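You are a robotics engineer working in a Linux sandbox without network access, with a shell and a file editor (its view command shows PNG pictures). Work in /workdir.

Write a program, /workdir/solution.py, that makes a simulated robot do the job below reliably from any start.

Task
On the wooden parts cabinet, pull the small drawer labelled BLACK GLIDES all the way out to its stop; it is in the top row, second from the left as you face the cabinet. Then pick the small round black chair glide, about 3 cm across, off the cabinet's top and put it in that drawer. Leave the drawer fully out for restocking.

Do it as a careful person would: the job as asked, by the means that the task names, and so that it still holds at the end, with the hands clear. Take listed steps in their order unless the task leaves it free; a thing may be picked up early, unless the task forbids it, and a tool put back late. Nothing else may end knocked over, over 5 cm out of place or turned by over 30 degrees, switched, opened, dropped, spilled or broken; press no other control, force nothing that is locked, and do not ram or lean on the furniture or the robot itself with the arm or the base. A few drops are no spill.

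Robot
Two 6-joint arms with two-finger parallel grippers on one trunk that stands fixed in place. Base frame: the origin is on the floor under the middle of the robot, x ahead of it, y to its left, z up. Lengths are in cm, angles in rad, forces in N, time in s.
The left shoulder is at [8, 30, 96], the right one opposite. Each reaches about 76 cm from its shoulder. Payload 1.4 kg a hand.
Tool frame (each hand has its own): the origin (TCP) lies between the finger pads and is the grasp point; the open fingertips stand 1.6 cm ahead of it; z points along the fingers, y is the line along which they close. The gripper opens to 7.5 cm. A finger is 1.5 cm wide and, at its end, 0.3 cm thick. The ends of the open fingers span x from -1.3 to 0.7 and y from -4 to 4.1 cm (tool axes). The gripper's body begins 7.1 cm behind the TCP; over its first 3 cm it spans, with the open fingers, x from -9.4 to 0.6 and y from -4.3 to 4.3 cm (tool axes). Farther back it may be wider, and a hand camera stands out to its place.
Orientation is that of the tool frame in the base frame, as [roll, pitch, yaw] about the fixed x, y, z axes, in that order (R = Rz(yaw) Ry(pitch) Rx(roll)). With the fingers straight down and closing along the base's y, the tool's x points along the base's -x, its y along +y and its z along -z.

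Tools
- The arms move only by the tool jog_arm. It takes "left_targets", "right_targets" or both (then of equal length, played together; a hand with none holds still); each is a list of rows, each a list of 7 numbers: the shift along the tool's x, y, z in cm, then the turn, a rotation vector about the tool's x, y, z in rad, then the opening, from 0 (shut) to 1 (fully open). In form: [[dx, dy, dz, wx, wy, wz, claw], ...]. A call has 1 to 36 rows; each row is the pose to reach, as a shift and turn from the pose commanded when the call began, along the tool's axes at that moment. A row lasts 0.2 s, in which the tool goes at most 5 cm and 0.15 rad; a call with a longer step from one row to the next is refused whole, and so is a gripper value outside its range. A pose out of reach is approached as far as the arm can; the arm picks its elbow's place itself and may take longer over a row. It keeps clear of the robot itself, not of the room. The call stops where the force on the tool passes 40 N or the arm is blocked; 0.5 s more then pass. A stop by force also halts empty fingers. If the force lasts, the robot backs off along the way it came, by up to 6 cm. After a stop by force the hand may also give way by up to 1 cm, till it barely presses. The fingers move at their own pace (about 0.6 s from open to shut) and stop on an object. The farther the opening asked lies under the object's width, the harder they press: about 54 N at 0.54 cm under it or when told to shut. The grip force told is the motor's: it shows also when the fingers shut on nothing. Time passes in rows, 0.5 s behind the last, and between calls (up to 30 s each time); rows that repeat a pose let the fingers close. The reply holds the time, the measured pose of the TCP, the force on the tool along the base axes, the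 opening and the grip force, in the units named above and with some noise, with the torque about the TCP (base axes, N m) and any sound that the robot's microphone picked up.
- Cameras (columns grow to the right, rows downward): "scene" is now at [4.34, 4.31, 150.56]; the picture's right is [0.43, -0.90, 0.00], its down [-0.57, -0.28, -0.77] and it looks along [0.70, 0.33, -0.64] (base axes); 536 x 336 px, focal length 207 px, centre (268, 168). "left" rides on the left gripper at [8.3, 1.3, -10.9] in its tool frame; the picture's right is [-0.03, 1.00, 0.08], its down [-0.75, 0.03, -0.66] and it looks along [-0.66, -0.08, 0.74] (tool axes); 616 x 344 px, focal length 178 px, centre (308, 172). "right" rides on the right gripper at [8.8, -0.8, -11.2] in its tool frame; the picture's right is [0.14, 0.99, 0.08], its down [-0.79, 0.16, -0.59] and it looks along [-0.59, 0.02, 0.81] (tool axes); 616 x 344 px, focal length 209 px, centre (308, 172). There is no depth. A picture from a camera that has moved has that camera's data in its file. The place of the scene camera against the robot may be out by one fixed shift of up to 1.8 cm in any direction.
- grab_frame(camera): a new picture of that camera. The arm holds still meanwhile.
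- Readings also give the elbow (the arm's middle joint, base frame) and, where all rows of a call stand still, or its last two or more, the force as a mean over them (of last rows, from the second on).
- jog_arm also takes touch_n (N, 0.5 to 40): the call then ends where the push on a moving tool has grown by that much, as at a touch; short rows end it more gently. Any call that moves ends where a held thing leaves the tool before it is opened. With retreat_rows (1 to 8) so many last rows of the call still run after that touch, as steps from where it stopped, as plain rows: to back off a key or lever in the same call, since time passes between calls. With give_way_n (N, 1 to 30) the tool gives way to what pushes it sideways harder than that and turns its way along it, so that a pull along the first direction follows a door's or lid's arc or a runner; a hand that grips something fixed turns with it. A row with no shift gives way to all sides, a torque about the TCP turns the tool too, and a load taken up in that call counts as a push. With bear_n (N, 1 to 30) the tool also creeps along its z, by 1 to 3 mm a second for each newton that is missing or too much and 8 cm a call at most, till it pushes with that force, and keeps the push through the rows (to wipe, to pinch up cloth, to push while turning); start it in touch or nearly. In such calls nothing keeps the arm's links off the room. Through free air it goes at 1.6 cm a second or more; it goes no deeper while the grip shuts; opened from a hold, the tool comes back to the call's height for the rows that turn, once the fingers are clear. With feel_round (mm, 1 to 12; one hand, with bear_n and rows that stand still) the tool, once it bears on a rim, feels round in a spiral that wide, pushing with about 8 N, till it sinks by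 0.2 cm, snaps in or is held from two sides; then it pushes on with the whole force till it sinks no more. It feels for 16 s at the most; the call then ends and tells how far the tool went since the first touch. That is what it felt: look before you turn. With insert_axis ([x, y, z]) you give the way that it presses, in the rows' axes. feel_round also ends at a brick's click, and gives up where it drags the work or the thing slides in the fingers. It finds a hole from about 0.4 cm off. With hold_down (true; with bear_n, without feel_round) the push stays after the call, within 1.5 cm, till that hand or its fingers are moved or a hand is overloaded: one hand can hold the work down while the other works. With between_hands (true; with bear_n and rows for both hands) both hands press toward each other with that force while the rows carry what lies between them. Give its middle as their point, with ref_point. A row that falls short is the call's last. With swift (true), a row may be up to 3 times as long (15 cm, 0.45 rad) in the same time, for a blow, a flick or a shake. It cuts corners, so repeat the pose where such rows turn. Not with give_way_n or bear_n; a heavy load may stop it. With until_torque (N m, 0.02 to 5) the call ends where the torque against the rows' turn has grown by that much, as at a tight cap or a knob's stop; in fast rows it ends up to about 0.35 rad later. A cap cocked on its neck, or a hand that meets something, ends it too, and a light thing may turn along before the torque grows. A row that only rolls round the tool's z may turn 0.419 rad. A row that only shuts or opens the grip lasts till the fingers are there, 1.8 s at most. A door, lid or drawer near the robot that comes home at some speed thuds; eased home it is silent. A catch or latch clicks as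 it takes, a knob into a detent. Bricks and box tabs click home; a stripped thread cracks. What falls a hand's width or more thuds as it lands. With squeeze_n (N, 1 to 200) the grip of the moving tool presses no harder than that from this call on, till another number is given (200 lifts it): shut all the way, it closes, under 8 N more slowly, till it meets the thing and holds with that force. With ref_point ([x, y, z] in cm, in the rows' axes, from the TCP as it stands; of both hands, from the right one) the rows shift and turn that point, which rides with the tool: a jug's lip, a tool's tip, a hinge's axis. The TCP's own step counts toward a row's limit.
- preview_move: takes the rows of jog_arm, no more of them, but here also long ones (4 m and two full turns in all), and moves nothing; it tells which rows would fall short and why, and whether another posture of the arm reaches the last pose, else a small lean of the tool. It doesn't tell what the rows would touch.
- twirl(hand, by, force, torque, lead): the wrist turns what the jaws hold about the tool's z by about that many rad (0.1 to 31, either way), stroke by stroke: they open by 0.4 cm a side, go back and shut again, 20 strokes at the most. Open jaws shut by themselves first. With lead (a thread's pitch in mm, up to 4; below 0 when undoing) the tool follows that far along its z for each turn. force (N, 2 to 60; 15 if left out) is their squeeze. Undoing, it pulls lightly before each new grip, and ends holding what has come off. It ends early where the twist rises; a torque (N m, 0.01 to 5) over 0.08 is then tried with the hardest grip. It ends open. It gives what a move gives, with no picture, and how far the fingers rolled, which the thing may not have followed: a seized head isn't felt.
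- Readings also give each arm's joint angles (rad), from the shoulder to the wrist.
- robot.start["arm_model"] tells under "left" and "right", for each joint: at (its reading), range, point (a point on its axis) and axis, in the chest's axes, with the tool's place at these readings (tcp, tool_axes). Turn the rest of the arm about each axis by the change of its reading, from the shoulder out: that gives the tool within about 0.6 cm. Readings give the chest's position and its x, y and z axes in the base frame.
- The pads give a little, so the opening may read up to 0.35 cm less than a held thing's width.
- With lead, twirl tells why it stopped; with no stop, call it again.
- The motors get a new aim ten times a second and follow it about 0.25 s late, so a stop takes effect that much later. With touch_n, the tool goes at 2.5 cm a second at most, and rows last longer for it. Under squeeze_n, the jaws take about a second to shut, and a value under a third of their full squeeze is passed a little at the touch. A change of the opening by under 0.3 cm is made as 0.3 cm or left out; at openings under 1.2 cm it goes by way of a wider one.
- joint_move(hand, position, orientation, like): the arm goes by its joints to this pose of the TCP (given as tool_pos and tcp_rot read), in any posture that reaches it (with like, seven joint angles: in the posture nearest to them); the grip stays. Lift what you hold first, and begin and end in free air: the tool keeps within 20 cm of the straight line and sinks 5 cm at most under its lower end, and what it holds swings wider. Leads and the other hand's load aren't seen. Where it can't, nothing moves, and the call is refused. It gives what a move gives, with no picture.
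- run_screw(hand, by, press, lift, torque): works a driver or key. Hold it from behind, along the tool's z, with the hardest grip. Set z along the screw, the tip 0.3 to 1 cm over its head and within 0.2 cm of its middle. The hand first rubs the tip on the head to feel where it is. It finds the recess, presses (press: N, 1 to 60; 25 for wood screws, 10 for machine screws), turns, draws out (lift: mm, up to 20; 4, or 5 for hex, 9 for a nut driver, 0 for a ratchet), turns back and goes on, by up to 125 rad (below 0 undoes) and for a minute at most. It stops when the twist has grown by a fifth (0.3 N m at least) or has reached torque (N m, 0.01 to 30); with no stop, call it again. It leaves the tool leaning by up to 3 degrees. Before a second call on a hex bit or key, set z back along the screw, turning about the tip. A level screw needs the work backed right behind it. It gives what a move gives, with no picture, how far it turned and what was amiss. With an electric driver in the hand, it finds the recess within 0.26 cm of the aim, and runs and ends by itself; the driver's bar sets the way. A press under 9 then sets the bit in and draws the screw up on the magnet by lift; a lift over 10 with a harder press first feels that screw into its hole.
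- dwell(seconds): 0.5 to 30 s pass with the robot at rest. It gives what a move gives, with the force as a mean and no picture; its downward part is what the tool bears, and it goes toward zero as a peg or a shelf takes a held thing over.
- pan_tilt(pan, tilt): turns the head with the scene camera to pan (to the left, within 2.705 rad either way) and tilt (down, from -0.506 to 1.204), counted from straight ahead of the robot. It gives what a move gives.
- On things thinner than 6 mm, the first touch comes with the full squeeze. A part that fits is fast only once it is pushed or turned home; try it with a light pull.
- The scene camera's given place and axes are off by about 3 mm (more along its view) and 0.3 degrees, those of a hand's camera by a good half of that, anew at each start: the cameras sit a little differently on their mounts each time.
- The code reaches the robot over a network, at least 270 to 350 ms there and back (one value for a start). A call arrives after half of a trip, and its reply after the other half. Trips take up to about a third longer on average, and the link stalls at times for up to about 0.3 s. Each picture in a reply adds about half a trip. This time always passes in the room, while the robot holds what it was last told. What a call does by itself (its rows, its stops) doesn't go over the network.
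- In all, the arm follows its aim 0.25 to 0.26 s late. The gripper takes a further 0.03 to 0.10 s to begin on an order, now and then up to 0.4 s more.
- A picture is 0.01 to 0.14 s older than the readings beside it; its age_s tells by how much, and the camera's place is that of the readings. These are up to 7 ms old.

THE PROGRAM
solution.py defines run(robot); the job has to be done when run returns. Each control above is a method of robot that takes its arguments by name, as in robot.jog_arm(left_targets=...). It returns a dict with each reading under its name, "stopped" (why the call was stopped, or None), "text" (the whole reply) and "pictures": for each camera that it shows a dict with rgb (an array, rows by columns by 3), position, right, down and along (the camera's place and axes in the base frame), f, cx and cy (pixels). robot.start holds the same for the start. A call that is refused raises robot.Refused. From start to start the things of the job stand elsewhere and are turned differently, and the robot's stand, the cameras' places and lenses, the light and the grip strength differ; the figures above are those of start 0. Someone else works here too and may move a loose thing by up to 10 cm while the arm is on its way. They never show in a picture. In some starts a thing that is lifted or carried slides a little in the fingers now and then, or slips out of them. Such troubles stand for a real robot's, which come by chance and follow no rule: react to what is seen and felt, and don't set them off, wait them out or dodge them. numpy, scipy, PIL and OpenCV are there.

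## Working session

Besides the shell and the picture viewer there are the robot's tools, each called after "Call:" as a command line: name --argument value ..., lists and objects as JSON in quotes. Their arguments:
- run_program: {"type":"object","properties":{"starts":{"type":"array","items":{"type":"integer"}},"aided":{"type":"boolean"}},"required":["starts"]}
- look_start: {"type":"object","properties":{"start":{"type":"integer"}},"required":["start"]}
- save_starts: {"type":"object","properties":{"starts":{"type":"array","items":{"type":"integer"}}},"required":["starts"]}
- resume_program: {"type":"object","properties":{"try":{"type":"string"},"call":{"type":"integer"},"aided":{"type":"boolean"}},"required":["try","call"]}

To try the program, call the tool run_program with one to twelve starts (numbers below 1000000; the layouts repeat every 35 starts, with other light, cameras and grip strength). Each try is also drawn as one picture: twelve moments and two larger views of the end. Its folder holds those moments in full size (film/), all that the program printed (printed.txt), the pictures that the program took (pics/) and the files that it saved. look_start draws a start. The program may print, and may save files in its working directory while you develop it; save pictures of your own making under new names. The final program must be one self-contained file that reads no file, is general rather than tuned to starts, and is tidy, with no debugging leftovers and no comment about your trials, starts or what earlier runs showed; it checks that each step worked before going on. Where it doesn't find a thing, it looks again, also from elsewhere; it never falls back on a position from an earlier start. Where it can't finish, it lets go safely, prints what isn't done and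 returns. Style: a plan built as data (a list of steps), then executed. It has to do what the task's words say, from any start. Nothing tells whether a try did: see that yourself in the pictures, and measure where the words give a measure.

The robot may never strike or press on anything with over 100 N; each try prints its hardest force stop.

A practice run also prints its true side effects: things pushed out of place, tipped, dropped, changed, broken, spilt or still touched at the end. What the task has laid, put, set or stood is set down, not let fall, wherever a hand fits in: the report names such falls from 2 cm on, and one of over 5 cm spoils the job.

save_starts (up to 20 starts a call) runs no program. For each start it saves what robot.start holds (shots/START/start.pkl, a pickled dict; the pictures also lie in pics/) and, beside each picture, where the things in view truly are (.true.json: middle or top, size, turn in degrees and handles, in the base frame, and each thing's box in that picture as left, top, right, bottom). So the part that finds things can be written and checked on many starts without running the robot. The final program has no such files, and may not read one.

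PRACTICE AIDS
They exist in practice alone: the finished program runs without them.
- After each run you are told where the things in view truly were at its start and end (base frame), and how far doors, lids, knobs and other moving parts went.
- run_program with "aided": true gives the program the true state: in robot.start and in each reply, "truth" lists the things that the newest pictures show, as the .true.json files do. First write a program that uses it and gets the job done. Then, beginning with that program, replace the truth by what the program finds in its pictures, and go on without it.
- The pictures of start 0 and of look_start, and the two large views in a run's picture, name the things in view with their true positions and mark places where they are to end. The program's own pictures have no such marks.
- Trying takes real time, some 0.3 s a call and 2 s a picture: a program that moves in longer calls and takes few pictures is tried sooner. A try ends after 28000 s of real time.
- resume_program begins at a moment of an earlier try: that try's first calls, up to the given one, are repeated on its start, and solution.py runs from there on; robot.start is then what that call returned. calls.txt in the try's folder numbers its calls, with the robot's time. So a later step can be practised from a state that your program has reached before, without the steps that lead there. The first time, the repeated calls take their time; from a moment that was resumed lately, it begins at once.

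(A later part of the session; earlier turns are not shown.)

View /workdir/runs/041_start2127/film.png

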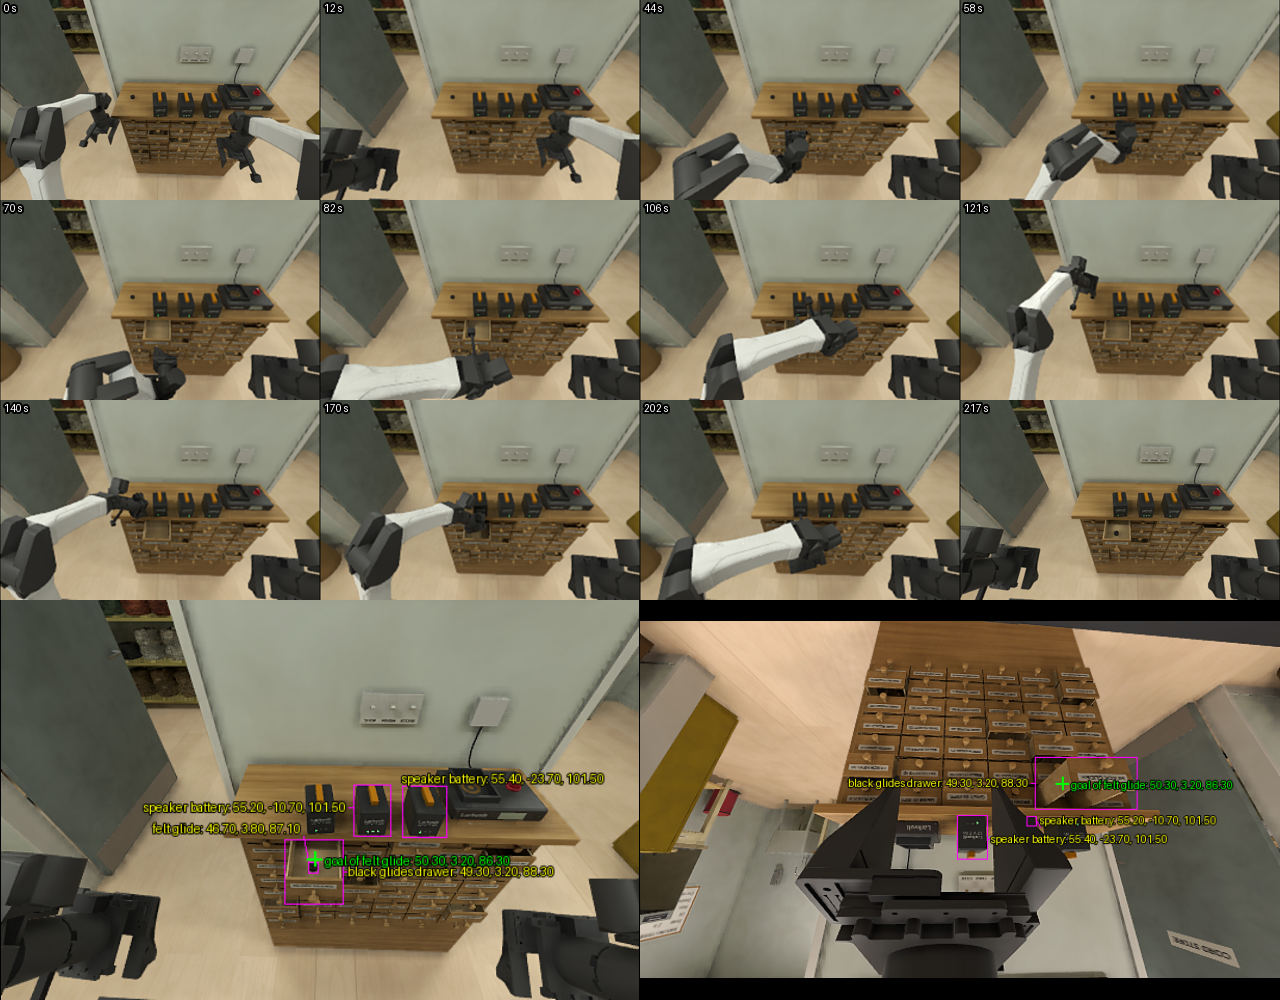

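```bash
cat > /tmp/chk.py <<'E'
import numpy as np
rows={2124:([39.0,25.2,87.2],[36.1,23.8,86.0],-50),2125:([54.7,3.7,87.3],[52.3,0.2,86.1],-49),2126:([52.9,-8.3,87.6],[50.3,-7.4,86.4],-132),
2127:([49.3,3.2,88.3],[46.7,3.8,87.1],-89),2128:([63.6,21.6,86.9],[62.7,17.1,85.7],-40),2129:([51.3,-13.6,87.8],[49.1,-19.1,86.7],-51),
2130:([65.3,14.5,86.4],[66.1,9.7,85.3],-6),2131:([56.6,-12.6,87.6],[55.1,-10.6,86.5],-96),2132:([49.5,-5.7,86.7],[46.4,-6.6,85.5],-91),
2133:([44.4,-2.1,86.7],[41.8,-5.1,85.5],-48),2134:([46.8,-7.6,87.1],[43.2,-6.9,86.0],-91),2135:([61.6,12.7,87.4],[59.6,9.9,86.3],-51)}
for s,(d,g,a) in rows.items():
    a=np.radians(a); v=np.array(g)-d
    print(s,'across %.1f  along %.1f  up %.1f'%(v[0]*np.cos(a)+v[1]*np.sin(a),-v[0]*np.sin(a)+v[1]*np.cos(a),v[2]))
E
python3 /tmp/chk.py
```

```text
2124 across -0.8  along -3.1  up -1.2
2125 across 1.1  along -4.1  up -1.2
2126 across 1.1  along -2.5  up -1.2
2127 across -0.6  along -2.6  up -1.2
2128 across 2.2  along -4.0  up -1.2
2129 across 2.9  along -5.2  up -1.1
2130 across 1.3  along -4.7  up -1.1
2131 across -1.8  along -1.7  up -1.1
2132 across 1.0  along -3.1  up -1.2
2133 across 0.5  along -3.9  up -1.2
2134 across -0.6  along -3.6  up -1.1
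2135 across 0.9  along -3.3  up -1.1
```

Call:
run_program --starts '[2136,2137,2138,2139,2140,2141,2142,2143,2144,2145,2146,2147]'

```text
start 2136: the program ran to its end; ended at 271 s after 99 calls; force stops 0; side effects: none; picture: runs/042_start2136/film.png
truly, at the start (base frame, cm): black glides drawer middle [66.8, 32.3, 88.3], slid to 2.57 (shut 0.0, open 16.4); felt glide middle [60.5, 40.4, 97.2], turned -37.0 degrees; white glides drawer middle [58.0, 43.2, 88.3], slid to 2.58 (shut 0.0, open 16.4); beech plugs ten drawer middle [60.0, 44.8, 79.8], slid to 0.0 (shut 0.0, open 16.4); beech keys sixty drawer middle [60.0, 44.8, 71.3], slid to 0.0 (shut 0.0, open 16.4); six millimetre beech shim middle [53.8, 39.9, 61.1], turned -54.0 degrees; beech plugs twelve drawer middle [66.7, 32.2, 79.8], slid to 2.69 (shut 0.0, open 16.4); beech shims six drawer middle [57.7, 42.9, 62.8], slid to 2.96 (shut 0.0, open 16.4); speaker battery middle [68.2, 32.0, 101.4], turned -84.0 degrees; beech keys seventy drawer middle [68.8, 33.9, 71.3], slid to 0.0 (shut 0.0, open 16.4)
truly, at the end (base frame, cm): black glides drawer middle [56.1, 23.6, 88.3], slid to 16.4 (shut 0.0, open 16.4); felt glide middle [53.5, 21.1, 87.1], turned -109.0 degrees; cab a top [56.9, 24.3, 86.3], turned -51.0 degrees
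truly, parts that move: black glides drawer slides from 0 (shut) to 164 (open) mm: 25.7 at the start, 25.7 to 164 on the way, 164 at the end; white glides drawer slides from 0 (shut) to 164 (open) mm: 25.8 at the start, 25.8 to 25.8 on the way, 25.8 at the end; beech plugs ten drawer slides from 0 (shut) to 164 (open) mm: 0 at the start, 0 to 0 on the way, 0 at the end; beech keys sixty drawer slides from 0 (shut) to 164 (open) mm: 0 at the start, 0 to 0 on the way, 0 at the end; beech plugs twelve drawer slides from 0 (shut) to 164 (open) mm: 26.9 at the start, 26.9 to 26.9 on the way, 26.9 at the end; beech shims six drawer slides from 0 (shut) to 164 (open) mm: 29.6 at the start, 29.6 to 29.6 on the way, 29.6 at the end; beech keys seventy drawer slides from 0 (shut) to 164 (open) mm: 0 at the start, 0 to 0 on the way, 0 at the end; brown glides drawer slides from 0 (shut) to 164 (open) mm: 27.9 at the start, 27.9 to 27.9 on the way, 27.9 at the end
pull the drawer out to its stop: the drawer is 15.7 cm out, of 16.4
pick the glide up: the glide no longer lies where it was seen
Done: the glide lies in the drawer, and the drawer is fully out.

start 2137: the program ran to its end; ended at 204 s after 72 calls; force stops 0; side effects: none; picture: runs/042_start2137/film.png
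truly, at the start (base frame, cm): black glides drawer middle [73.5, 5.3, 88.3], slid to 2.57 (shut 0.0, open 16.4); felt glide middle [62.5, 9.4, 97.1], turned 25.0 degrees; white glides drawer middle [66.3, 17.5, 88.3], slid to 0.0 (shut 0.0, open 16.4); beech plugs ten drawer middle [66.3, 17.5, 79.8], slid to 0.0 (shut 0.0, open 16.4); beech keys sixty drawer middle [66.3, 17.5, 71.3], slid to 0.0 (shut 0.0, open 16.4); beech shims six drawer middle [66.3, 17.5, 62.8], slid to 0.0 (shut 0.0, open 16.4); six millimetre beech shim middle [66.9, 18.2, 61.1], turned -53.0 degrees; beech plugs twelve drawer middle [75.4, 6.9, 79.8], slid to 0.0 (shut 0.0, open 16.4); speaker battery middle [77.5, -9.7, 101.4], turned -46.0 degrees
truly, at the end (base frame, cm): black glides drawer middle [63.0, -3.8, 88.3], slid to 16.39 (shut 0.0, open 16.4); felt glide middle [62.1, -5.4, 87.0], turned 19.0 degrees; cab a top [63.8, -3.1, 86.3], turned -49.0 degrees
truly, parts that move: black glides drawer slides from 0 (shut) to 164 (open) mm: 25.7 at the start, 25.7 to 164 on the way, 163.9 at the end; white glides drawer slides from 0 (shut) to 164 (open) mm: 0 at the start, 0 to 0 on the way, 0 at the end; beech plugs ten drawer slides from 0 (shut) to 164 (open) mm: 0 at the start, 0 to 0 on the way, 0 at the end; beech keys sixty drawer slides from 0 (shut) to 164 (open) mm: 0 at the start, 0 to 0 on the way, 0 at the end; beech shims six drawer slides from 0 (shut) to 164 (open) mm: 0 at the start, 0 to 0 on the way, 0 at the end; beech plugs twelve drawer slides from 0 (shut) to 164 (open) mm: 0 at the start, 0 to 0 on the way, 0 at the end; brown glides drawer slides from 0 (shut) to 164 (open) mm: 0 at the start, 0 to 0 on the way, 0 at the end; beech plugs fourteen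 drawer slides from 0 (shut) to 164 (open) mm: 0 at the start, 0 to 0 on the way, 0 at the end
Done: the glide lies in the drawer, and the drawer is fully out.

start 2138: the program ran to its end; ended at 319 s after 114 calls; force stops 0; side effects: none; picture: runs/042_start2138/film.png
truly, at the start (base frame, cm): black glides drawer middle [62.8, -2.7, 87.3], slid to 2.57 (shut 0.0, open 16.4); felt glide middle [60.6, 10.5, 96.3], turned -157.0 degrees; grey glides drawer middle [66.1, -30.7, 87.3], slid to 0.0 (shut 0.0, open 16.4); speaker battery middle [62.4, -21.7, 100.5], turned -89.0 degrees; beech plugs sixteen drawer middle [66.1, -30.7, 78.8], slid to 0.0 (shut 0.0, open 16.4); brown glides drawer middle [65.8, -16.7, 87.3], slid to 0.0 (shut 0.0, open 16.4); beige glides drawer middle [66.5, -44.7, 87.3], slid to 0.0 (shut 0.0, open 16.4); beech plugs fourteen drawer middle [65.8, -16.7, 78.8], slid to 0.0 (shut 0.0, open 16.4); white glides drawer middle [65.1, 11.3, 87.3], slid to 0.0 (shut 0.0, open 16.4); beech keys forty drawer middle [66.5, -44.7, 78.8], slid to 0.0 (shut 0.0, open 16.4); beech knobs twenty-five drawer middle [66.1, -30.7, 70.3], slid to 0.0 (shut 0.0, open 16.4); beech plugs ten drawer middle [65.1, 11.3, 78.8], slid to 0.0 (shut 0.0, open 16.4); speaker battery middle [62.1, -8.7, 100.5], turned -86.0 degrees; battery charger middle [65.8, -50.4, 98.5], turned -89.0 degrees; beech knobs twenty drawer middle [65.8, -16.7, 70.3], slid to 0.0 (shut 0.0, open 16.4); speaker battery middle [58.6, 2.9, 100.5], turned -117.0 degrees
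truly, at the end (base frame, cm): black glides drawer middle [49.0, -3.1, 87.3], slid to 16.4 (shut 0.0, open 16.4); felt glide middle [45.8, -2.8, 86.2], turned 142.0 degrees; cab a top [50.0, -3.0, 85.3], turned -89.0 degrees
truly, parts that move: black glides drawer slides from 0 (shut) to 164 (open) mm: 25.7 at the start, 25.7 to 164 on the way, 164 at the end; grey glides drawer slides from 0 (shut) to 164 (open) mm: 0 at the start, 0 to 0 on the way, 0 at the end; beech plugs sixteen drawer slides from 0 (shut) to 164 (open) mm: 0 at the start, 0 to 0 on the way, 0 at the end; brown glides drawer slides from 0 (shut) to 164 (open) mm: 0 at the start, 0 to 0 on the way, 0 at the end; beige glides drawer slides from 0 (shut) to 164 (open) mm: 0 at the start, 0 to 0 on the way, 0 at the end; beech plugs fourteen drawer slides from 0 (shut) to 164 (open) mm: 0 at the start, 0 to 0 on the way, 0 at the end; white glides drawer slides from 0 (shut) to 164 (open) mm: 0 at the start, 0 to 0 on the way, 0 at the end; beech keys forty drawer slides from 0 (shut) to 164 (open) mm: 0 at the start, 0 to 0 on the way, 0 at the end
pick the glide up: the glide no longer lies where it was seen
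Done: the glide lies in the drawer, and the drawer is fully out.

start 2139: the program ran to its end; ended at 244 s after 87 calls; force stops 0; side effects: none; picture: runs/042_start2139/film.png
truly, at the start (base frame, cm): black glides drawer middle [70.3, 31.6, 87.1], slid to 2.89 (shut 0.0, open 16.4); felt glide middle [61.4, 42.1, 96.0], turned -126.0 degrees; white glides drawer middle [62.2, 43.4, 87.1], slid to 0.0 (shut 0.0, open 16.4); beech plugs ten drawer middle [62.2, 43.4, 78.6], slid to 0.0 (shut 0.0, open 16.4); speaker battery middle [65.1, 24.7, 100.3], turned -38.0 degrees; beech keys sixty drawer middle [62.2, 43.4, 70.1], slid to 0.0 (shut 0.0, open 16.4); six millimetre beech shim middle [56.7, 37.6, 60.0], turned -47.0 degrees; beech shims six drawer middle [60.1, 41.1, 61.6], slid to 3.09 (shut 0.0, open 16.4); beech plugs twelve drawer middle [72.3, 33.6, 78.6], slid to 0.0 (shut 0.0, open 16.4)
truly, at the end (base frame, cm): black glides drawer middle [61.0, 21.8, 87.1], slid to 16.4 (shut 0.0, open 16.4); felt glide middle [58.0, 20.4, 85.9], turned -173.0 degrees; cab a top [61.7, 22.6, 85.2], turned -44.0 degrees
truly, parts that move: black glides drawer slides from 0 (shut) to 164 (open) mm: 28.9 at the start, 28.9 to 164 on the way, 164 at the end; white glides drawer slides from 0 (shut) to 164 (open) mm: 0 at the start, 0 to 0 on the way, 0 at the end; beech plugs ten drawer slides from 0 (shut) to 164 (open) mm: 0 at the start, 0 to 0 on the way, 0 at the end; beech keys sixty drawer slides from 0 (shut) to 164 (open) mm: 0 at the start, 0 to 0 on the way, 0 at the end; beech shims six drawer slides from 0 (shut) to 164 (open) mm: 30.9 at the start, 30.9 to 30.9 on the way, 30.9 at the end; beech plugs twelve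 drawer slides from 0 (shut) to 164 (open) mm: 0 at the start, 0 to 0 on the way, 0 at the end; brown glides drawer slides from 0 (shut) to 164 (open) mm: 0 at the start, 0 to 0 on the way, 0 at the end; workshop light switch turns from 0 (shut) to 60 (open) degrees: 60 at the start, 60 to 60 on the way, 60 at the end
pick the glide up: the glide no longer lies where it was seen
Done: the glide lies in the drawer, and the drawer is fully out.

start 2140: the program ran to its end; ended at 268 s after 88 calls; force stops 0; side effects: none; picture: runs/042_start2140/film.png
truly, at the start (base frame, cm): black glides drawer middle [59.4, 16.3, 86.6], slid to 3.03 (shut 0.0, open 16.4); felt glide middle [41.1, 19.4, 95.5], turned 34.0 degrees; white glides drawer middle [45.7, 20.7, 86.6], slid to 0.0 (shut 0.0, open 16.4); speaker battery middle [52.0, 13.9, 99.8], turned -40.0 degrees; size ten beech plug middle [47.2, 29.3, 77.0], turned -25.0 degrees; beech plugs ten drawer middle [45.7, 20.7, 78.1], slid to 0.0 (shut 0.0, open 16.4); speaker battery middle [64.1, 15.4, 99.8], turned -2.0 degrees; beech plugs twelve drawer middle [59.7, 19.3, 78.1], slid to 0.0 (shut 0.0, open 16.4); beech keys sixty drawer middle [45.7, 20.7, 69.6], slid to 0.0 (shut 0.0, open 16.4); workshop light switch middle [75.9, 31.2, 115.4], turned to 60.0 degrees (shut 0.0, open 60.0); brown glides drawer middle [73.6, 18.0, 86.6], slid to 0.0 (shut 0.0, open 16.4); beech keys seventy drawer middle [59.7, 19.3, 69.6], slid to 0.0 (shut 0.0, open 16.4); speaker battery middle [77.1, 14.2, 99.8], turned -5.0 degrees; beech shims six drawer middle [45.7, 20.7, 61.1], slid to 0.0 (shut 0.0, open 16.4); beech plugs fourteen drawer middle [73.6, 18.0, 78.1], slid to 0.0 (shut 0.0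, open 16.4); six millimetre beech shim middle [45.7, 21.6, 59.4], turned -9.0 degrees
truly, at the end (base frame, cm): black glides drawer middle [58.1, 3.0, 86.6], slid to 16.4 (shut 0.0, open 16.4); felt glide middle [59.4, -3.2, 85.4], turned 71.0 degrees; cab a top [58.2, 4.0, 84.6], turned -5.0 degrees; white glides drawer middle [45.7, 20.7, 86.6], slid to 0.0 (shut 0.0, open 16.4); speaker battery middle [52.0, 13.9, 99.8], turned -40.0 degrees; beech plugs ten drawer middle [45.7, 20.7, 78.1], slid to 0.0 (shut 0.0, open 16.4); beech keys sixty drawer middle [45.7, 20.7, 69.6], slid to 0.0 (shut 0.0, open 16.4)
truly, parts that move: black glides drawer slides from 0 (shut) to 164 (open) mm: 30.3 at the start, 30.3 to 164 on the way, 164 at the end; white glides drawer slides from 0 (shut) to 164 (open) mm: 0 at the start, 0 to 0 on the way, 0 at the end; beech plugs ten drawer slides from 0 (shut) to 164 (open) mm: 0 at the start, 0 to 0 on the way, 0 at the end; beech plugs twelve drawer slides from 0 (shut) to 164 (open) mm: 0 at the start, 0 to 0 on the way, 0 at the end; beech keys sixty drawer slides from 0 (shut) to 164 (open) mm: 0 at the start, 0 to 0 on the way, 0 at the end; workshop light switch turns from 0 (shut) to 60 (open) degrees: 60 at the start, 60 to 60 on the way, 60 at the end; brown glides drawer slides from 0 (shut) to 164 (open) mm: 0 at the start, 0 to 0 on the way, 0 at the end; beech keys seventy drawer slides from 0 (shut) to 164 (open) mm: 0 at the start, 0 to 0 on the way, 0 at the end
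pick the glide up: the glide no longer lies where it was seen
Done: the glide lies in the drawer, and the drawer is fully out.

start 2141: the program ran to its end; ended at 272 s after 101 calls; force stops 0; side effects: none; picture: runs/042_start2141/film.png
truly, at the start (base frame, cm): black glides drawer middle [59.0, 0.4, 88.0], slid to 3.0 (shut 0.0, open 16.4); felt glide middle [54.6, 8.8, 97.0], turned 96.0 degrees; speaker battery middle [49.1, -26.0, 101.2], turned -94.0 degrees; thirty millimetre beech knob middle [51.3, -41.1, 70.5], turned -97.0 degrees; beige glides drawer middle [59.0, -41.7, 88.0], slid to 0.0 (shut 0.0, open 16.4); beech keys forty drawer middle [59.0, -41.7, 79.5], slid to 0.0 (shut 0.0, open 16.4); battery charger middle [57.9, -47.5, 99.2], turned -94.0 degrees; beech knobs thirty drawer middle [56.1, -41.5, 71.0], slid to 2.92 (shut 0.0, open 16.4); grey glides drawer middle [60.0, -27.7, 88.0], slid to 0.0 (shut 0.0, open 16.4); white glides drawer middle [59.9, 14.4, 88.0], slid to 3.1 (shut 0.0, open 16.4); thirty millimetre beech knob middle [57.1, -41.6, 70.5], turned -99.0 degrees; beech plugs sixteen drawer middle [60.0, -27.7, 79.5], slid to 0.0 (shut 0.0, open 16.4); beech plugs eight drawer middle [58.0, -55.7, 88.0], slid to 0.0 (shut 0.0, open 16.4); speaker battery middle [50.0, -13.0, 101.2], turned -91.0 degrees; battery charger power switch middle [57.5, -53.6, 101.3], turned to 0.0 degrees (shut 0.0, open 90.0); sixty millimetre beech tenon key middle [54.9, 11.6, 69.5], turned 144.0 degrees
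truly, at the end (base frame, cm): black glides drawer middle [45.6, 1.3, 88.0], slid to 16.4 (shut 0.0, open 16.4); felt glide middle [42.5, 1.8, 86.9], turned 30.0 degrees; cab a top [46.6, 1.3, 86.0], turned -94.0 degrees; speaker battery middle [49.1, -26.0, 101.2], turned -94.0 degrees; speaker battery middle [50.0, -13.0, 101.2], turned -91.0 degrees; battery charger middle [57.9, -47.5, 99.2], turned -94.0 degrees
truly, parts that move: black glides drawer slides from 0 (shut) to 164 (open) mm: 30 at the start, 29.9 to 164 on the way, 164 at the end; beige glides drawer slides from 0 (shut) to 164 (open) mm: 0 at the start, 0 to 0 on the way, 0 at the end; beech keys forty drawer slides from 0 (shut) to 164 (open) mm: 0 at the start, 0 to 0 on the way, 0 at the end; beech knobs thirty drawer slides from 0 (shut) to 164 (open) mm: 29.2 at the start, 29.2 to 29.2 on the way, 29.2 at the end; grey glides drawer slides from 0 (shut) to 164 (open) mm: 0 at the start, 0 to 0 on the way, 0 at the end; white glides drawer slides from 0 (shut) to 164 (open) mm: 31 at the start, 31 to 31 on the way, 31 at the end; beech plugs sixteen drawer slides from 0 (shut) to 164 (open) mm: 0 at the start, 0 to 0 on the way, 0 at the end; beech plugs eight drawer slides from 0 (shut) to 164 (open) mm: 0 at the start, 0 to 0 on the way, 0 at the end
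set the glide down in it: the left camera doesn't show the cabinet where it should be
Done: the glide lies in the drawer, and the drawer is fully out.

start 2142: the program ran to its end; ended at 219 s after 77 calls; force stops 0; side effects: none; picture: runs/042_start2142/film.png
truly, at the start (base frame, cm): black glides drawer middle [68.7, 2.1, 87.3], slid to 0.0 (shut 0.0, open 16.4); felt glide middle [54.4, 21.4, 96.2], turned -174.0 degrees; white glides drawer middle [67.4, 16.0, 87.3], slid to 0.0 (shut 0.0, open 16.4); speaker battery middle [67.4, -21.7, 100.4], turned -85.0 degrees; grey glides drawer middle [71.3, -25.8, 87.3], slid to 0.0 (shut 0.0, open 16.4); speaker battery middle [61.2, 8.5, 100.4], turned -41.0 degrees; beech plugs ten drawer middle [67.4, 16.0, 78.8], slid to 0.0 (shut 0.0, open 16.4); beech plugs sixteen drawer middle [71.3, -25.8, 78.8], slid to 0.0 (shut 0.0, open 16.4); beige glides drawer middle [72.6, -39.7, 87.3], slid to 0.0 (shut 0.0, open 16.4); brown glides drawer middle [70.0, -11.9, 87.3], slid to 0.0 (shut 0.0, open 16.4); speaker battery middle [66.2, -8.8, 100.4], turned -82.0 degrees; beech keys forty drawer middle [72.6, -39.7, 78.8], slid to 0.0 (shut 0.0, open 16.4); beech keys sixty drawer middle [67.4, 16.0, 70.3], slid to 0.0 (shut 0.0, open 16.4); beech plugs fourteen drawer middle [70.0, -11.9, 78.8], slid to 0.0 (shut 0.0, open 16.4); beech knobs twenty-five drawer middle [71.3, -25.8, 70.3], slid to 0.0 (shut 0.0, open 16.4); battery charger middle [72.5, -45.7, 98.4], turned -85.0 degrees
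truly, at the end (base frame, cm): black glides drawer middle [52.4, 0.6, 87.3], slid to 16.4 (shut 0.0, open 16.4); felt glide middle [49.0, -0.4, 86.1], turned 62.0 degrees; cab a top [53.4, 0.7, 85.3], turned -85.0 degrees
truly, parts that move: black glides drawer slides from 0 (shut) to 164 (open) mm: 0 at the start, 0 to 164 on the way, 164 at the end; white glides drawer slides from 0 (shut) to 164 (open) mm: 0 at the start, 0 to 0 on the way, 0 at the end; grey glides drawer slides from 0 (shut) to 164 (open) mm: 0 at the start, 0 to 0 on the way, 0 at the end; beech plugs ten drawer slides from 0 (shut) to 164 (open) mm: 0 at the start, 0 to 0 on the way, 0 at the end; beech plugs sixteen drawer slides from 0 (shut) to 164 (open) mm: 0 at the start, 0 to 0 on the way, 0 at the end; beige glides drawer slides from 0 (shut) to 164 (open) mm: 0 at the start, 0 to 0 on the way, 0 at the end; brown glides drawer slides from 0 (shut) to 164 (open) mm: 0 at the start, 0 to 0 on the way, 0 at the end; beech keys forty drawer slides from 0 (shut) to 164 (open) mm: 0 at the start, 0 to 0 on the way, 0 at the end
Done: the glide lies in the drawer, and the drawer is fully out.

start 2143: the program ran to its end; ended at 213 s after 75 calls; force stops 0; side effects: none; picture: runs/042_start2143/film.png
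truly, at the start (base frame, cm): black glides drawer middle [64.4, 4.2, 86.6], slid to 2.94 (shut 0.0, open 16.4); felt glide middle [56.1, 24.4, 95.6], turned -81.0 degrees; size sixteen beech plug middle [65.0, -26.4, 77.0], turned -88.0 degrees; size sixteen beech plug middle [64.6, -21.4, 77.0], turned -86.0 degrees; beige glides drawer middle [69.1, -37.5, 86.6], slid to 3.13 (shut 0.0, open 16.4); beech plugs sixteen drawer middle [67.7, -23.6, 78.1], slid to 2.91 (shut 0.0, open 16.4); grey glides drawer middle [70.6, -23.2, 86.6], slid to 0.0 (shut 0.0, open 16.4); speaker battery middle [65.8, -12.2, 99.8], turned -83.0 degrees; beech keys forty drawer middle [72.2, -37.1, 78.1], slid to 0.0 (shut 0.0, open 16.4); twenty millimetre beech knob middle [61.2, -10.2, 69.1], turned -86.0 degrees; size sixteen beech plug middle [73.0, -25.5, 77.0], turned -78.0 degrees; brown glides drawer middle [69.0, -9.3, 86.6], slid to 0.0 (shut 0.0, open 16.4); size sixteen beech plug middle [72.4, -20.5, 77.0], turned -78.0 degrees; battery charger middle [72.7, -43.3, 97.6], turned -83.0 degrees; beech knobs twenty-five drawer middle [70.6, -23.2, 69.6], slid to 0.0 (shut 0.0, open 16.4); white glides drawer middle [65.7, 18.5, 86.6], slid to 0.0 (shut 0.0, open 16.4)
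truly, at the end (base frame, cm): black glides drawer middle [51.0, 2.7, 86.6], slid to 16.39 (shut 0.0, open 16.4); felt glide middle [47.3, 2.4, 85.5], turned -122.0 degrees; cab a top [52.1, 2.8, 84.6], turned -83.0 degrees
truly, parts that move: black glides drawer slides from 0 (shut) to 164 (open) mm: 29.4 at the start, 29.4 to 164 on the way, 163.9 at the end; beige glides drawer slides from 0 (shut) to 164 (open) mm: 31.3 at the start, 31.3 to 31.3 on the way, 31.3 at the end; beech plugs sixteen drawer slides from 0 (shut) to 164 (open) mm: 29.1 at the start, 29.1 to 29.1 on the way, 29.1 at the end; grey glides drawer slides from 0 (shut) to 164 (open) mm: 0 at the start, 0 to 0 on the way, 0 at the end; beech keys forty drawer slides from 0 (shut) to 164 (open) mm: 0 at the start, 0 to 0 on the way, 0 at the end; brown glides drawer slides from 0 (shut) to 164 (open) mm: 0 at the start, 0 to 0 on the way, 0 at the end; beech knobs twenty-five drawer slides from 0 (shut) to 164 (open) mm: 0 at the start, 0 to 0 on the way, 0 at the end; white glides drawer slides from 0 (shut) to 164 (open) mm: 0 at the start, 0 to 0 on the way, 0 at the end
Done: the glide lies in the drawer, and the drawer is fully out.

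start 2144: the program ran to its end; ended at 228 s after 76 calls; force stops 0; side effects: none; picture: runs/042_start2144/film.png
truly, at the start (base frame, cm): felt glide middle [50.4, 30.4, 97.3], turned -169.0 degrees; speaker battery middle [57.7, 27.3, 101.5], turned -16.0 degrees; beech plugs ten drawer middle [45.4, 34.8, 79.8], slid to 0.0 (shut 0.0, open 16.4); speaker battery middle [73.2, 23.4, 101.5], turned 2.0 degrees; beech plugs twelve drawer middle [59.4, 34.6, 79.8], slid to 0.0 (shut 0.0, open 16.4); brown glides drawer middle [73.4, 34.4, 88.3], slid to 0.0 (shut 0.0, open 16.4); beech keys sixty drawer middle [45.4, 34.8, 71.3], slid to 0.0 (shut 0.0, open 16.4); beech keys seventy drawer middle [59.3, 31.5, 71.3], slid to 3.09 (shut 0.0, open 16.4); beech plugs fourteen drawer middle [73.4, 34.4, 79.8], slid to 0.0 (shut 0.0, open 16.4); seventy millimetre beech tenon key middle [61.9, 37.2, 69.8], turned 85.0 degrees; speaker battery middle [86.2, 23.2, 101.5], turned -1.0 degrees; beech knobs twenty drawer middle [73.3, 31.2, 71.3], slid to 3.2 (shut 0.0, open 16.4); beech shims six drawer middle [45.4, 34.8, 62.8], slid to 0.0 (shut 0.0, open 16.4); beech shims nine drawer middle [59.3, 31.4, 62.8], slid to 3.22 (shut 0.0, open 16.4); nine millimetre beech shim middle [59.3, 32.3, 61.3], turned -4.0 degrees
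truly, at the end (base frame, cm): black glides drawer middle [59.1, 18.2, 88.3], slid to 16.4 (shut 0.0, open 16.4); felt glide middle [60.5, 12.9, 87.2], turned -156.0 degrees; cab a top [59.1, 19.2, 86.4], turned -1.0 degrees; white glides drawer middle [45.4, 34.8, 88.3], slid to 0.0 (shut 0.0, open 16.4); beech plugs ten drawer middle [45.4, 34.8, 79.8], slid to 0.0 (shut 0.0, open 16.4); speaker battery middle [57.7, 27.3, 101.5], turned -16.0 degrees; beech keys sixty drawer middle [45.4, 34.8, 71.3], slid to 0.0 (shut 0.0, open 16.4)
truly, parts that move: beech plugs ten drawer slides from 0 (shut) to 164 (open) mm: 0 at the start, 0 to 0 on the way, 0 at the end; beech plugs twelve drawer slides from 0 (shut) to 164 (open) mm: 0 at the start, 0 to 0 on the way, 0 at the end; brown glides drawer slides from 0 (shut) to 164 (open) mm: 0 at the start, 0 to 0 on the way, 0 at the end; beech keys sixty drawer slides from 0 (shut) to 164 (open) mm: 0 at the start, 0 to 0 on the way, 0 at the end; beech keys seventy drawer slides from 0 (shut) to 164 (open) mm: 30.9 at the start, 30.9 to 30.9 on the way, 30.9 at the end; beech plugs fourteen drawer slides from 0 (shut) to 164 (open) mm: 0 at the start, 0 to 0 on the way, 0 at the end; beech knobs twenty drawer slides from 0 (shut) to 164 (open) mm: 32 at the start, 32 to 32 on the way, 32 at the end; beech shims six drawer slides from 0 (shut) to 164 (open) mm: 0 at the start, 0 to 0 on the way, 0 at the end
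Done: the glide lies in the drawer, and the drawer is fully out.

start 2145: the program ran to its end; ended at 258 s after 86 calls; force stops 0; side effects: none; picture: runs/042_start2145/film.png
truly, at the start (base frame, cm): black glides drawer middle [65.7, 7.9, 86.7], slid to 0.0 (shut 0.0, open 16.4); felt glide middle [59.4, 13.7, 95.6], turned 103.0 degrees; white glides drawer middle [56.5, 18.4, 86.7], slid to 0.0 (shut 0.0, open 16.4); beech plugs ten drawer middle [54.2, 16.4, 78.2], slid to 3.06 (shut 0.0, open 16.4); beech keys sixty drawer middle [54.6, 16.8, 69.7], slid to 2.52 (shut 0.0, open 16.4); speaker battery middle [68.2, -8.6, 99.9], turned -46.0 degrees; beech shims six drawer middle [56.5, 18.4, 61.2], slid to 0.0 (shut 0.0, open 16.4); speaker battery middle [76.8, -18.3, 99.9], turned -49.0 degrees; speaker battery middle [59.6, 3.3, 99.9], turned -7.0 degrees; size twelve beech plug middle [65.6, 11.1, 77.1], turned -44.0 degrees; beech plugs twelve drawer middle [63.4, 5.9, 78.2], slid to 3.05 (shut 0.0, open 16.4); size sixteen oak plug middle [50.7, 16.5, 51.6], turned -48.0 degrees; brown glides drawer middle [75.0, -2.7, 86.7], slid to 0.0 (shut 0.0, open 16.4)
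truly, at the end (base frame, cm): black glides drawer middle [53.4, -2.9, 86.7], slid to 16.4 (shut 0.0, open 16.4); felt glide middle [50.8, -6.5, 85.5], turned 65.0 degrees; cab a top [54.2, -2.2, 84.7], turned -49.0 degrees; white glides drawer middle [56.5, 18.4, 86.7], slid to 0.0 (shut 0.0, open 16.4)
truly, parts that move: black glides drawer slides from 0 (shut) to 164 (open) mm: 0 at the start, 0 to 164 on the way, 164 at the end; white glides drawer slides from 0 (shut) to 164 (open) mm: 0 at the start, 0 to 0 on the way, 0 at the end; beech plugs ten drawer slides from 0 (shut) to 164 (open) mm: 30.6 at the start, 30.6 to 30.6 on the way, 30.6 at the end; beech keys sixty drawer slides from 0 (shut) to 164 (open) mm: 25.2 at the start, 25.2 to 25.2 on the way, 25.2 at the end; beech shims six drawer slides from 0 (shut) to 164 (open) mm: 0 at the start, 0 to 0 on the way, 0 at the end; beech plugs twelve drawer slides from 0 (shut) to 164 (open) mm: 30.5 at the start, 30.5 to 30.5 on the way, 30.5 at the end; brown glides drawer slides from 0 (shut) to 164 (open) mm: 0 at the start, 0 to 0 on the way, 0 at the end; workshop light switch turns from 0 (shut) to 60 (open) degrees: 60 at the start, 60 to 60 on the way, 60 at the end
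Done: the glide lies in the drawer, and the drawer is fully out.

start 2146: the program ran to its end; ended at 228 s after 74 calls; force stops 0; side effects: none; picture: runs/042_start2146/film.png
truly, at the start (base frame, cm): black glides drawer middle [62.9, 8.6, 88.2], slid to 3.1 (shut 0.0, open 16.4); felt glide middle [49.4, 11.0, 97.1], turned 31.0 degrees; white glides drawer middle [53.2, 18.8, 88.2], slid to 2.6 (shut 0.0, open 16.4); beech plugs ten drawer middle [55.1, 20.6, 79.7], slid to 0.0 (shut 0.0, open 16.4); beech keys sixty drawer middle [55.1, 20.6, 71.2], slid to 0.0 (shut 0.0, open 16.4); beech shims six drawer middle [55.1, 20.6, 62.7], slid to 0.0 (shut 0.0, open 16.4); speaker battery middle [61.7, 12.4, 101.3], turned -54.0 degrees; six millimetre beech shim middle [55.6, 21.3, 61.0], turned -48.0 degrees; beech plugs twelve drawer middle [65.0, 10.8, 79.7], slid to 0.0 (shut 0.0, open 16.4); beech keys seventy drawer middle [65.0, 10.8, 71.2], slid to 0.0 (shut 0.0, open 16.4); oak plugs sixteen drawer middle [55.1, 20.6, 54.2], slid to 0.0 (shut 0.0, open 16.4)
truly, at the end (base frame, cm): black glides drawer middle [53.5, -0.9, 88.2], slid to 16.4 (shut 0.0, open 16.4); felt glide middle [50.7, -5.1, 87.0], turned 14.0 degrees; cab a top [54.3, -0.1, 86.2], turned -44.0 degrees; white glides drawer middle [53.2, 18.8, 88.2], slid to 2.6 (shut 0.0, open 16.4)
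truly, parts that move: black glides drawer slides from 0 (shut) to 164 (open) mm: 31 at the start, 31 to 164 on the way, 164 at the end; white glides drawer slides from 0 (shut) to 164 (open) mm: 26 at the start, 26 to 26 on the way, 26 at the end; beech plugs ten drawer slides from 0 (shut) to 164 (open) mm: 0 at the start, 0 to 0 on the way, 0 at the end; beech keys sixty drawer slides from 0 (shut) to 164 (open) mm: 0 at the start, 0 to 0 on the way, 0 at the end; beech shims six drawer slides from 0 (shut) to 164 (open) mm: 0 at the start, 0 to 0 on the way, 0 at the end; beech plugs twelve drawer slides from 0 (shut) to 164 (open) mm: 0 at the start, 0 to 0 on the way, 0 at the end; beech keys seventy drawer slides from 0 (shut) to 164 (open) mm: 0 at the start, 0 to 0 on the way, 0 at the end; oak plugs sixteen drawer slides from 0 (shut) to 164 (open) mm: 0 at the start, 0 to 0 on the way, 0 at the end
Done: the glide lies in the drawer, and the drawer is fully out.

start 2147: the program ran to its end; ended at 213 s after 75 calls; force stops 0; side effects: none; picture: runs/042_start2147/film.png
truly, at the start (base frame, cm): black glides drawer middle [69.5, -15.6, 87.3], slid to 0.0 (shut 0.0, open 16.4); felt glide middle [74.9, 0.5, 96.2], turned -11.0 degrees; battery charger middle [37.8, -51.9, 98.3], turned -131.0 degrees; beech plugs eight drawer middle [32.9, -57.9, 87.3], slid to 0.0 (shut 0.0, open 16.4); beige glides drawer middle [42.0, -47.3, 87.3], slid to 0.0 (shut 0.0, open 16.4); battery charger lead middle [46.8, -62.0, 100.5]; beech keys fifty drawer middle [32.9, -57.9, 78.8], slid to 0.0 (shut 0.0, open 16.4); beech keys forty drawer middle [42.0, -47.3, 78.8], slid to 0.0 (shut 0.0, open 16.4); grey glides drawer middle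 [48.9, -34.7, 87.3], slid to 3.04 (shut 0.0, open 16.4); speaker battery middle [52.5, -29.9, 100.4], turned -131.0 degrees; beech shims three drawer middle [30.8, -56.1, 70.3], slid to 2.75 (shut 0.0, open 16.4); three millimetre beech shim middle [27.1, -52.9, 68.4], turned -134.0 degrees; beech knobs thirty drawer middle [42.0, -47.3, 70.3], slid to 0.0 (shut 0.0, open 16.4); beech plugs sixteen drawer middle [51.2, -36.7, 78.8], slid to -0.0 (shut 0.0, open 16.4); beech knobs twenty-five drawer middle [51.2, -36.7, 70.3], slid to 0.0 (shut 0.0, open 16.4); oak plugs fourteen drawer middle [32.9, -57.9, 61.8], slid to 0.0 (shut 0.0, open 16.4)
truly, at the end (base frame, cm): black glides drawer middle [57.1, -4.8, 87.3], slid to 16.4 (shut 0.0, open 16.4); felt glide middle [55.7, -2.8, 86.1], turned -53.0 degrees; cab a top [57.9, -5.5, 85.3], turned -131.0 degrees; battery charger middle [37.8, -51.9, 98.3], turned -131.0 degrees; battery charger power switch middle [34.0, -56.3, 100.2], turned to 0.0 degrees (shut 0.0, open 90.0); beige glides drawer middle [42.0, -47.3, 87.3], slid to 0.0 (shut 0.0, open 16.4); speaker battery middle [52.5, -29.9, 100.4], turned -131.0 degrees; grey glides drawer middle [48.9, -34.7, 87.3], slid to 3.04 (shut 0.0, open 16.4); beech plugs eight drawer middle [32.9, -57.9, 87.3], slid to 0.0 (shut 0.0, open 16.4); beech keys forty drawer middle [42.0, -47.3, 78.8], slid to 0.0 (shut 0.0, open 16.4); beech keys fifty drawer middle [32.9, -57.9, 78.8], slid to 0.0 (shut 0.0, open 16.4); beech plugs sixteen drawer middle [51.2, -36.7, 78.8], slid to -0.0 (shut 0.0, open 16.4); battery charger lead middle [46.8, -62.0, 100.5]; three millimetre beech shim middle [27.1, -52.9, 68.4], turned -134.0 degrees; speaker battery middle [61.0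, -20.1, 100.4], turned -128.0 degrees; beech shims three drawer middle [30.8, -56.1, 70.3], slid to 2.75 (shut 0.0, open 16.4)
truly, parts that move: black glides drawer slides from 0 (shut) to 164 (open) mm: 0 at the start, 0 to 164 on the way, 164 at the end; beech plugs eight drawer slides from 0 (shut) to 164 (open) mm: 0 at the start, 0 to 0 on the way, 0 at the end; beige glides drawer slides from 0 (shut) to 164 (open) mm: 0 at the start, 0 to 0 on the way, 0 at the end; beech keys fifty drawer slides from 0 (shut) to 164 (open) mm: 0 at the start, 0 to 0 on the way, 0 at the end; beech keys forty drawer slides from 0 (shut) to 164 (open) mm: 0 at the start, 0 to 0 on the way, 0 at the end; grey glides drawer slides from 0 (shut) to 164 (open) mm: 30.4 at the start, 30.4 to 30.4 on the way, 30.4 at the end; beech shims three drawer slides from 0 (shut) to 164 (open) mm: 27.5 at the start, 27.5 to 27.5 on the way, 27.5 at the end; beech knobs thirty drawer slides from 0 (shut) to 164 (open) mm: 0 at the start, 0 to 0 on the way, 0 at the end
Done: the glide lies in the drawer, and the drawer is fully out.
```

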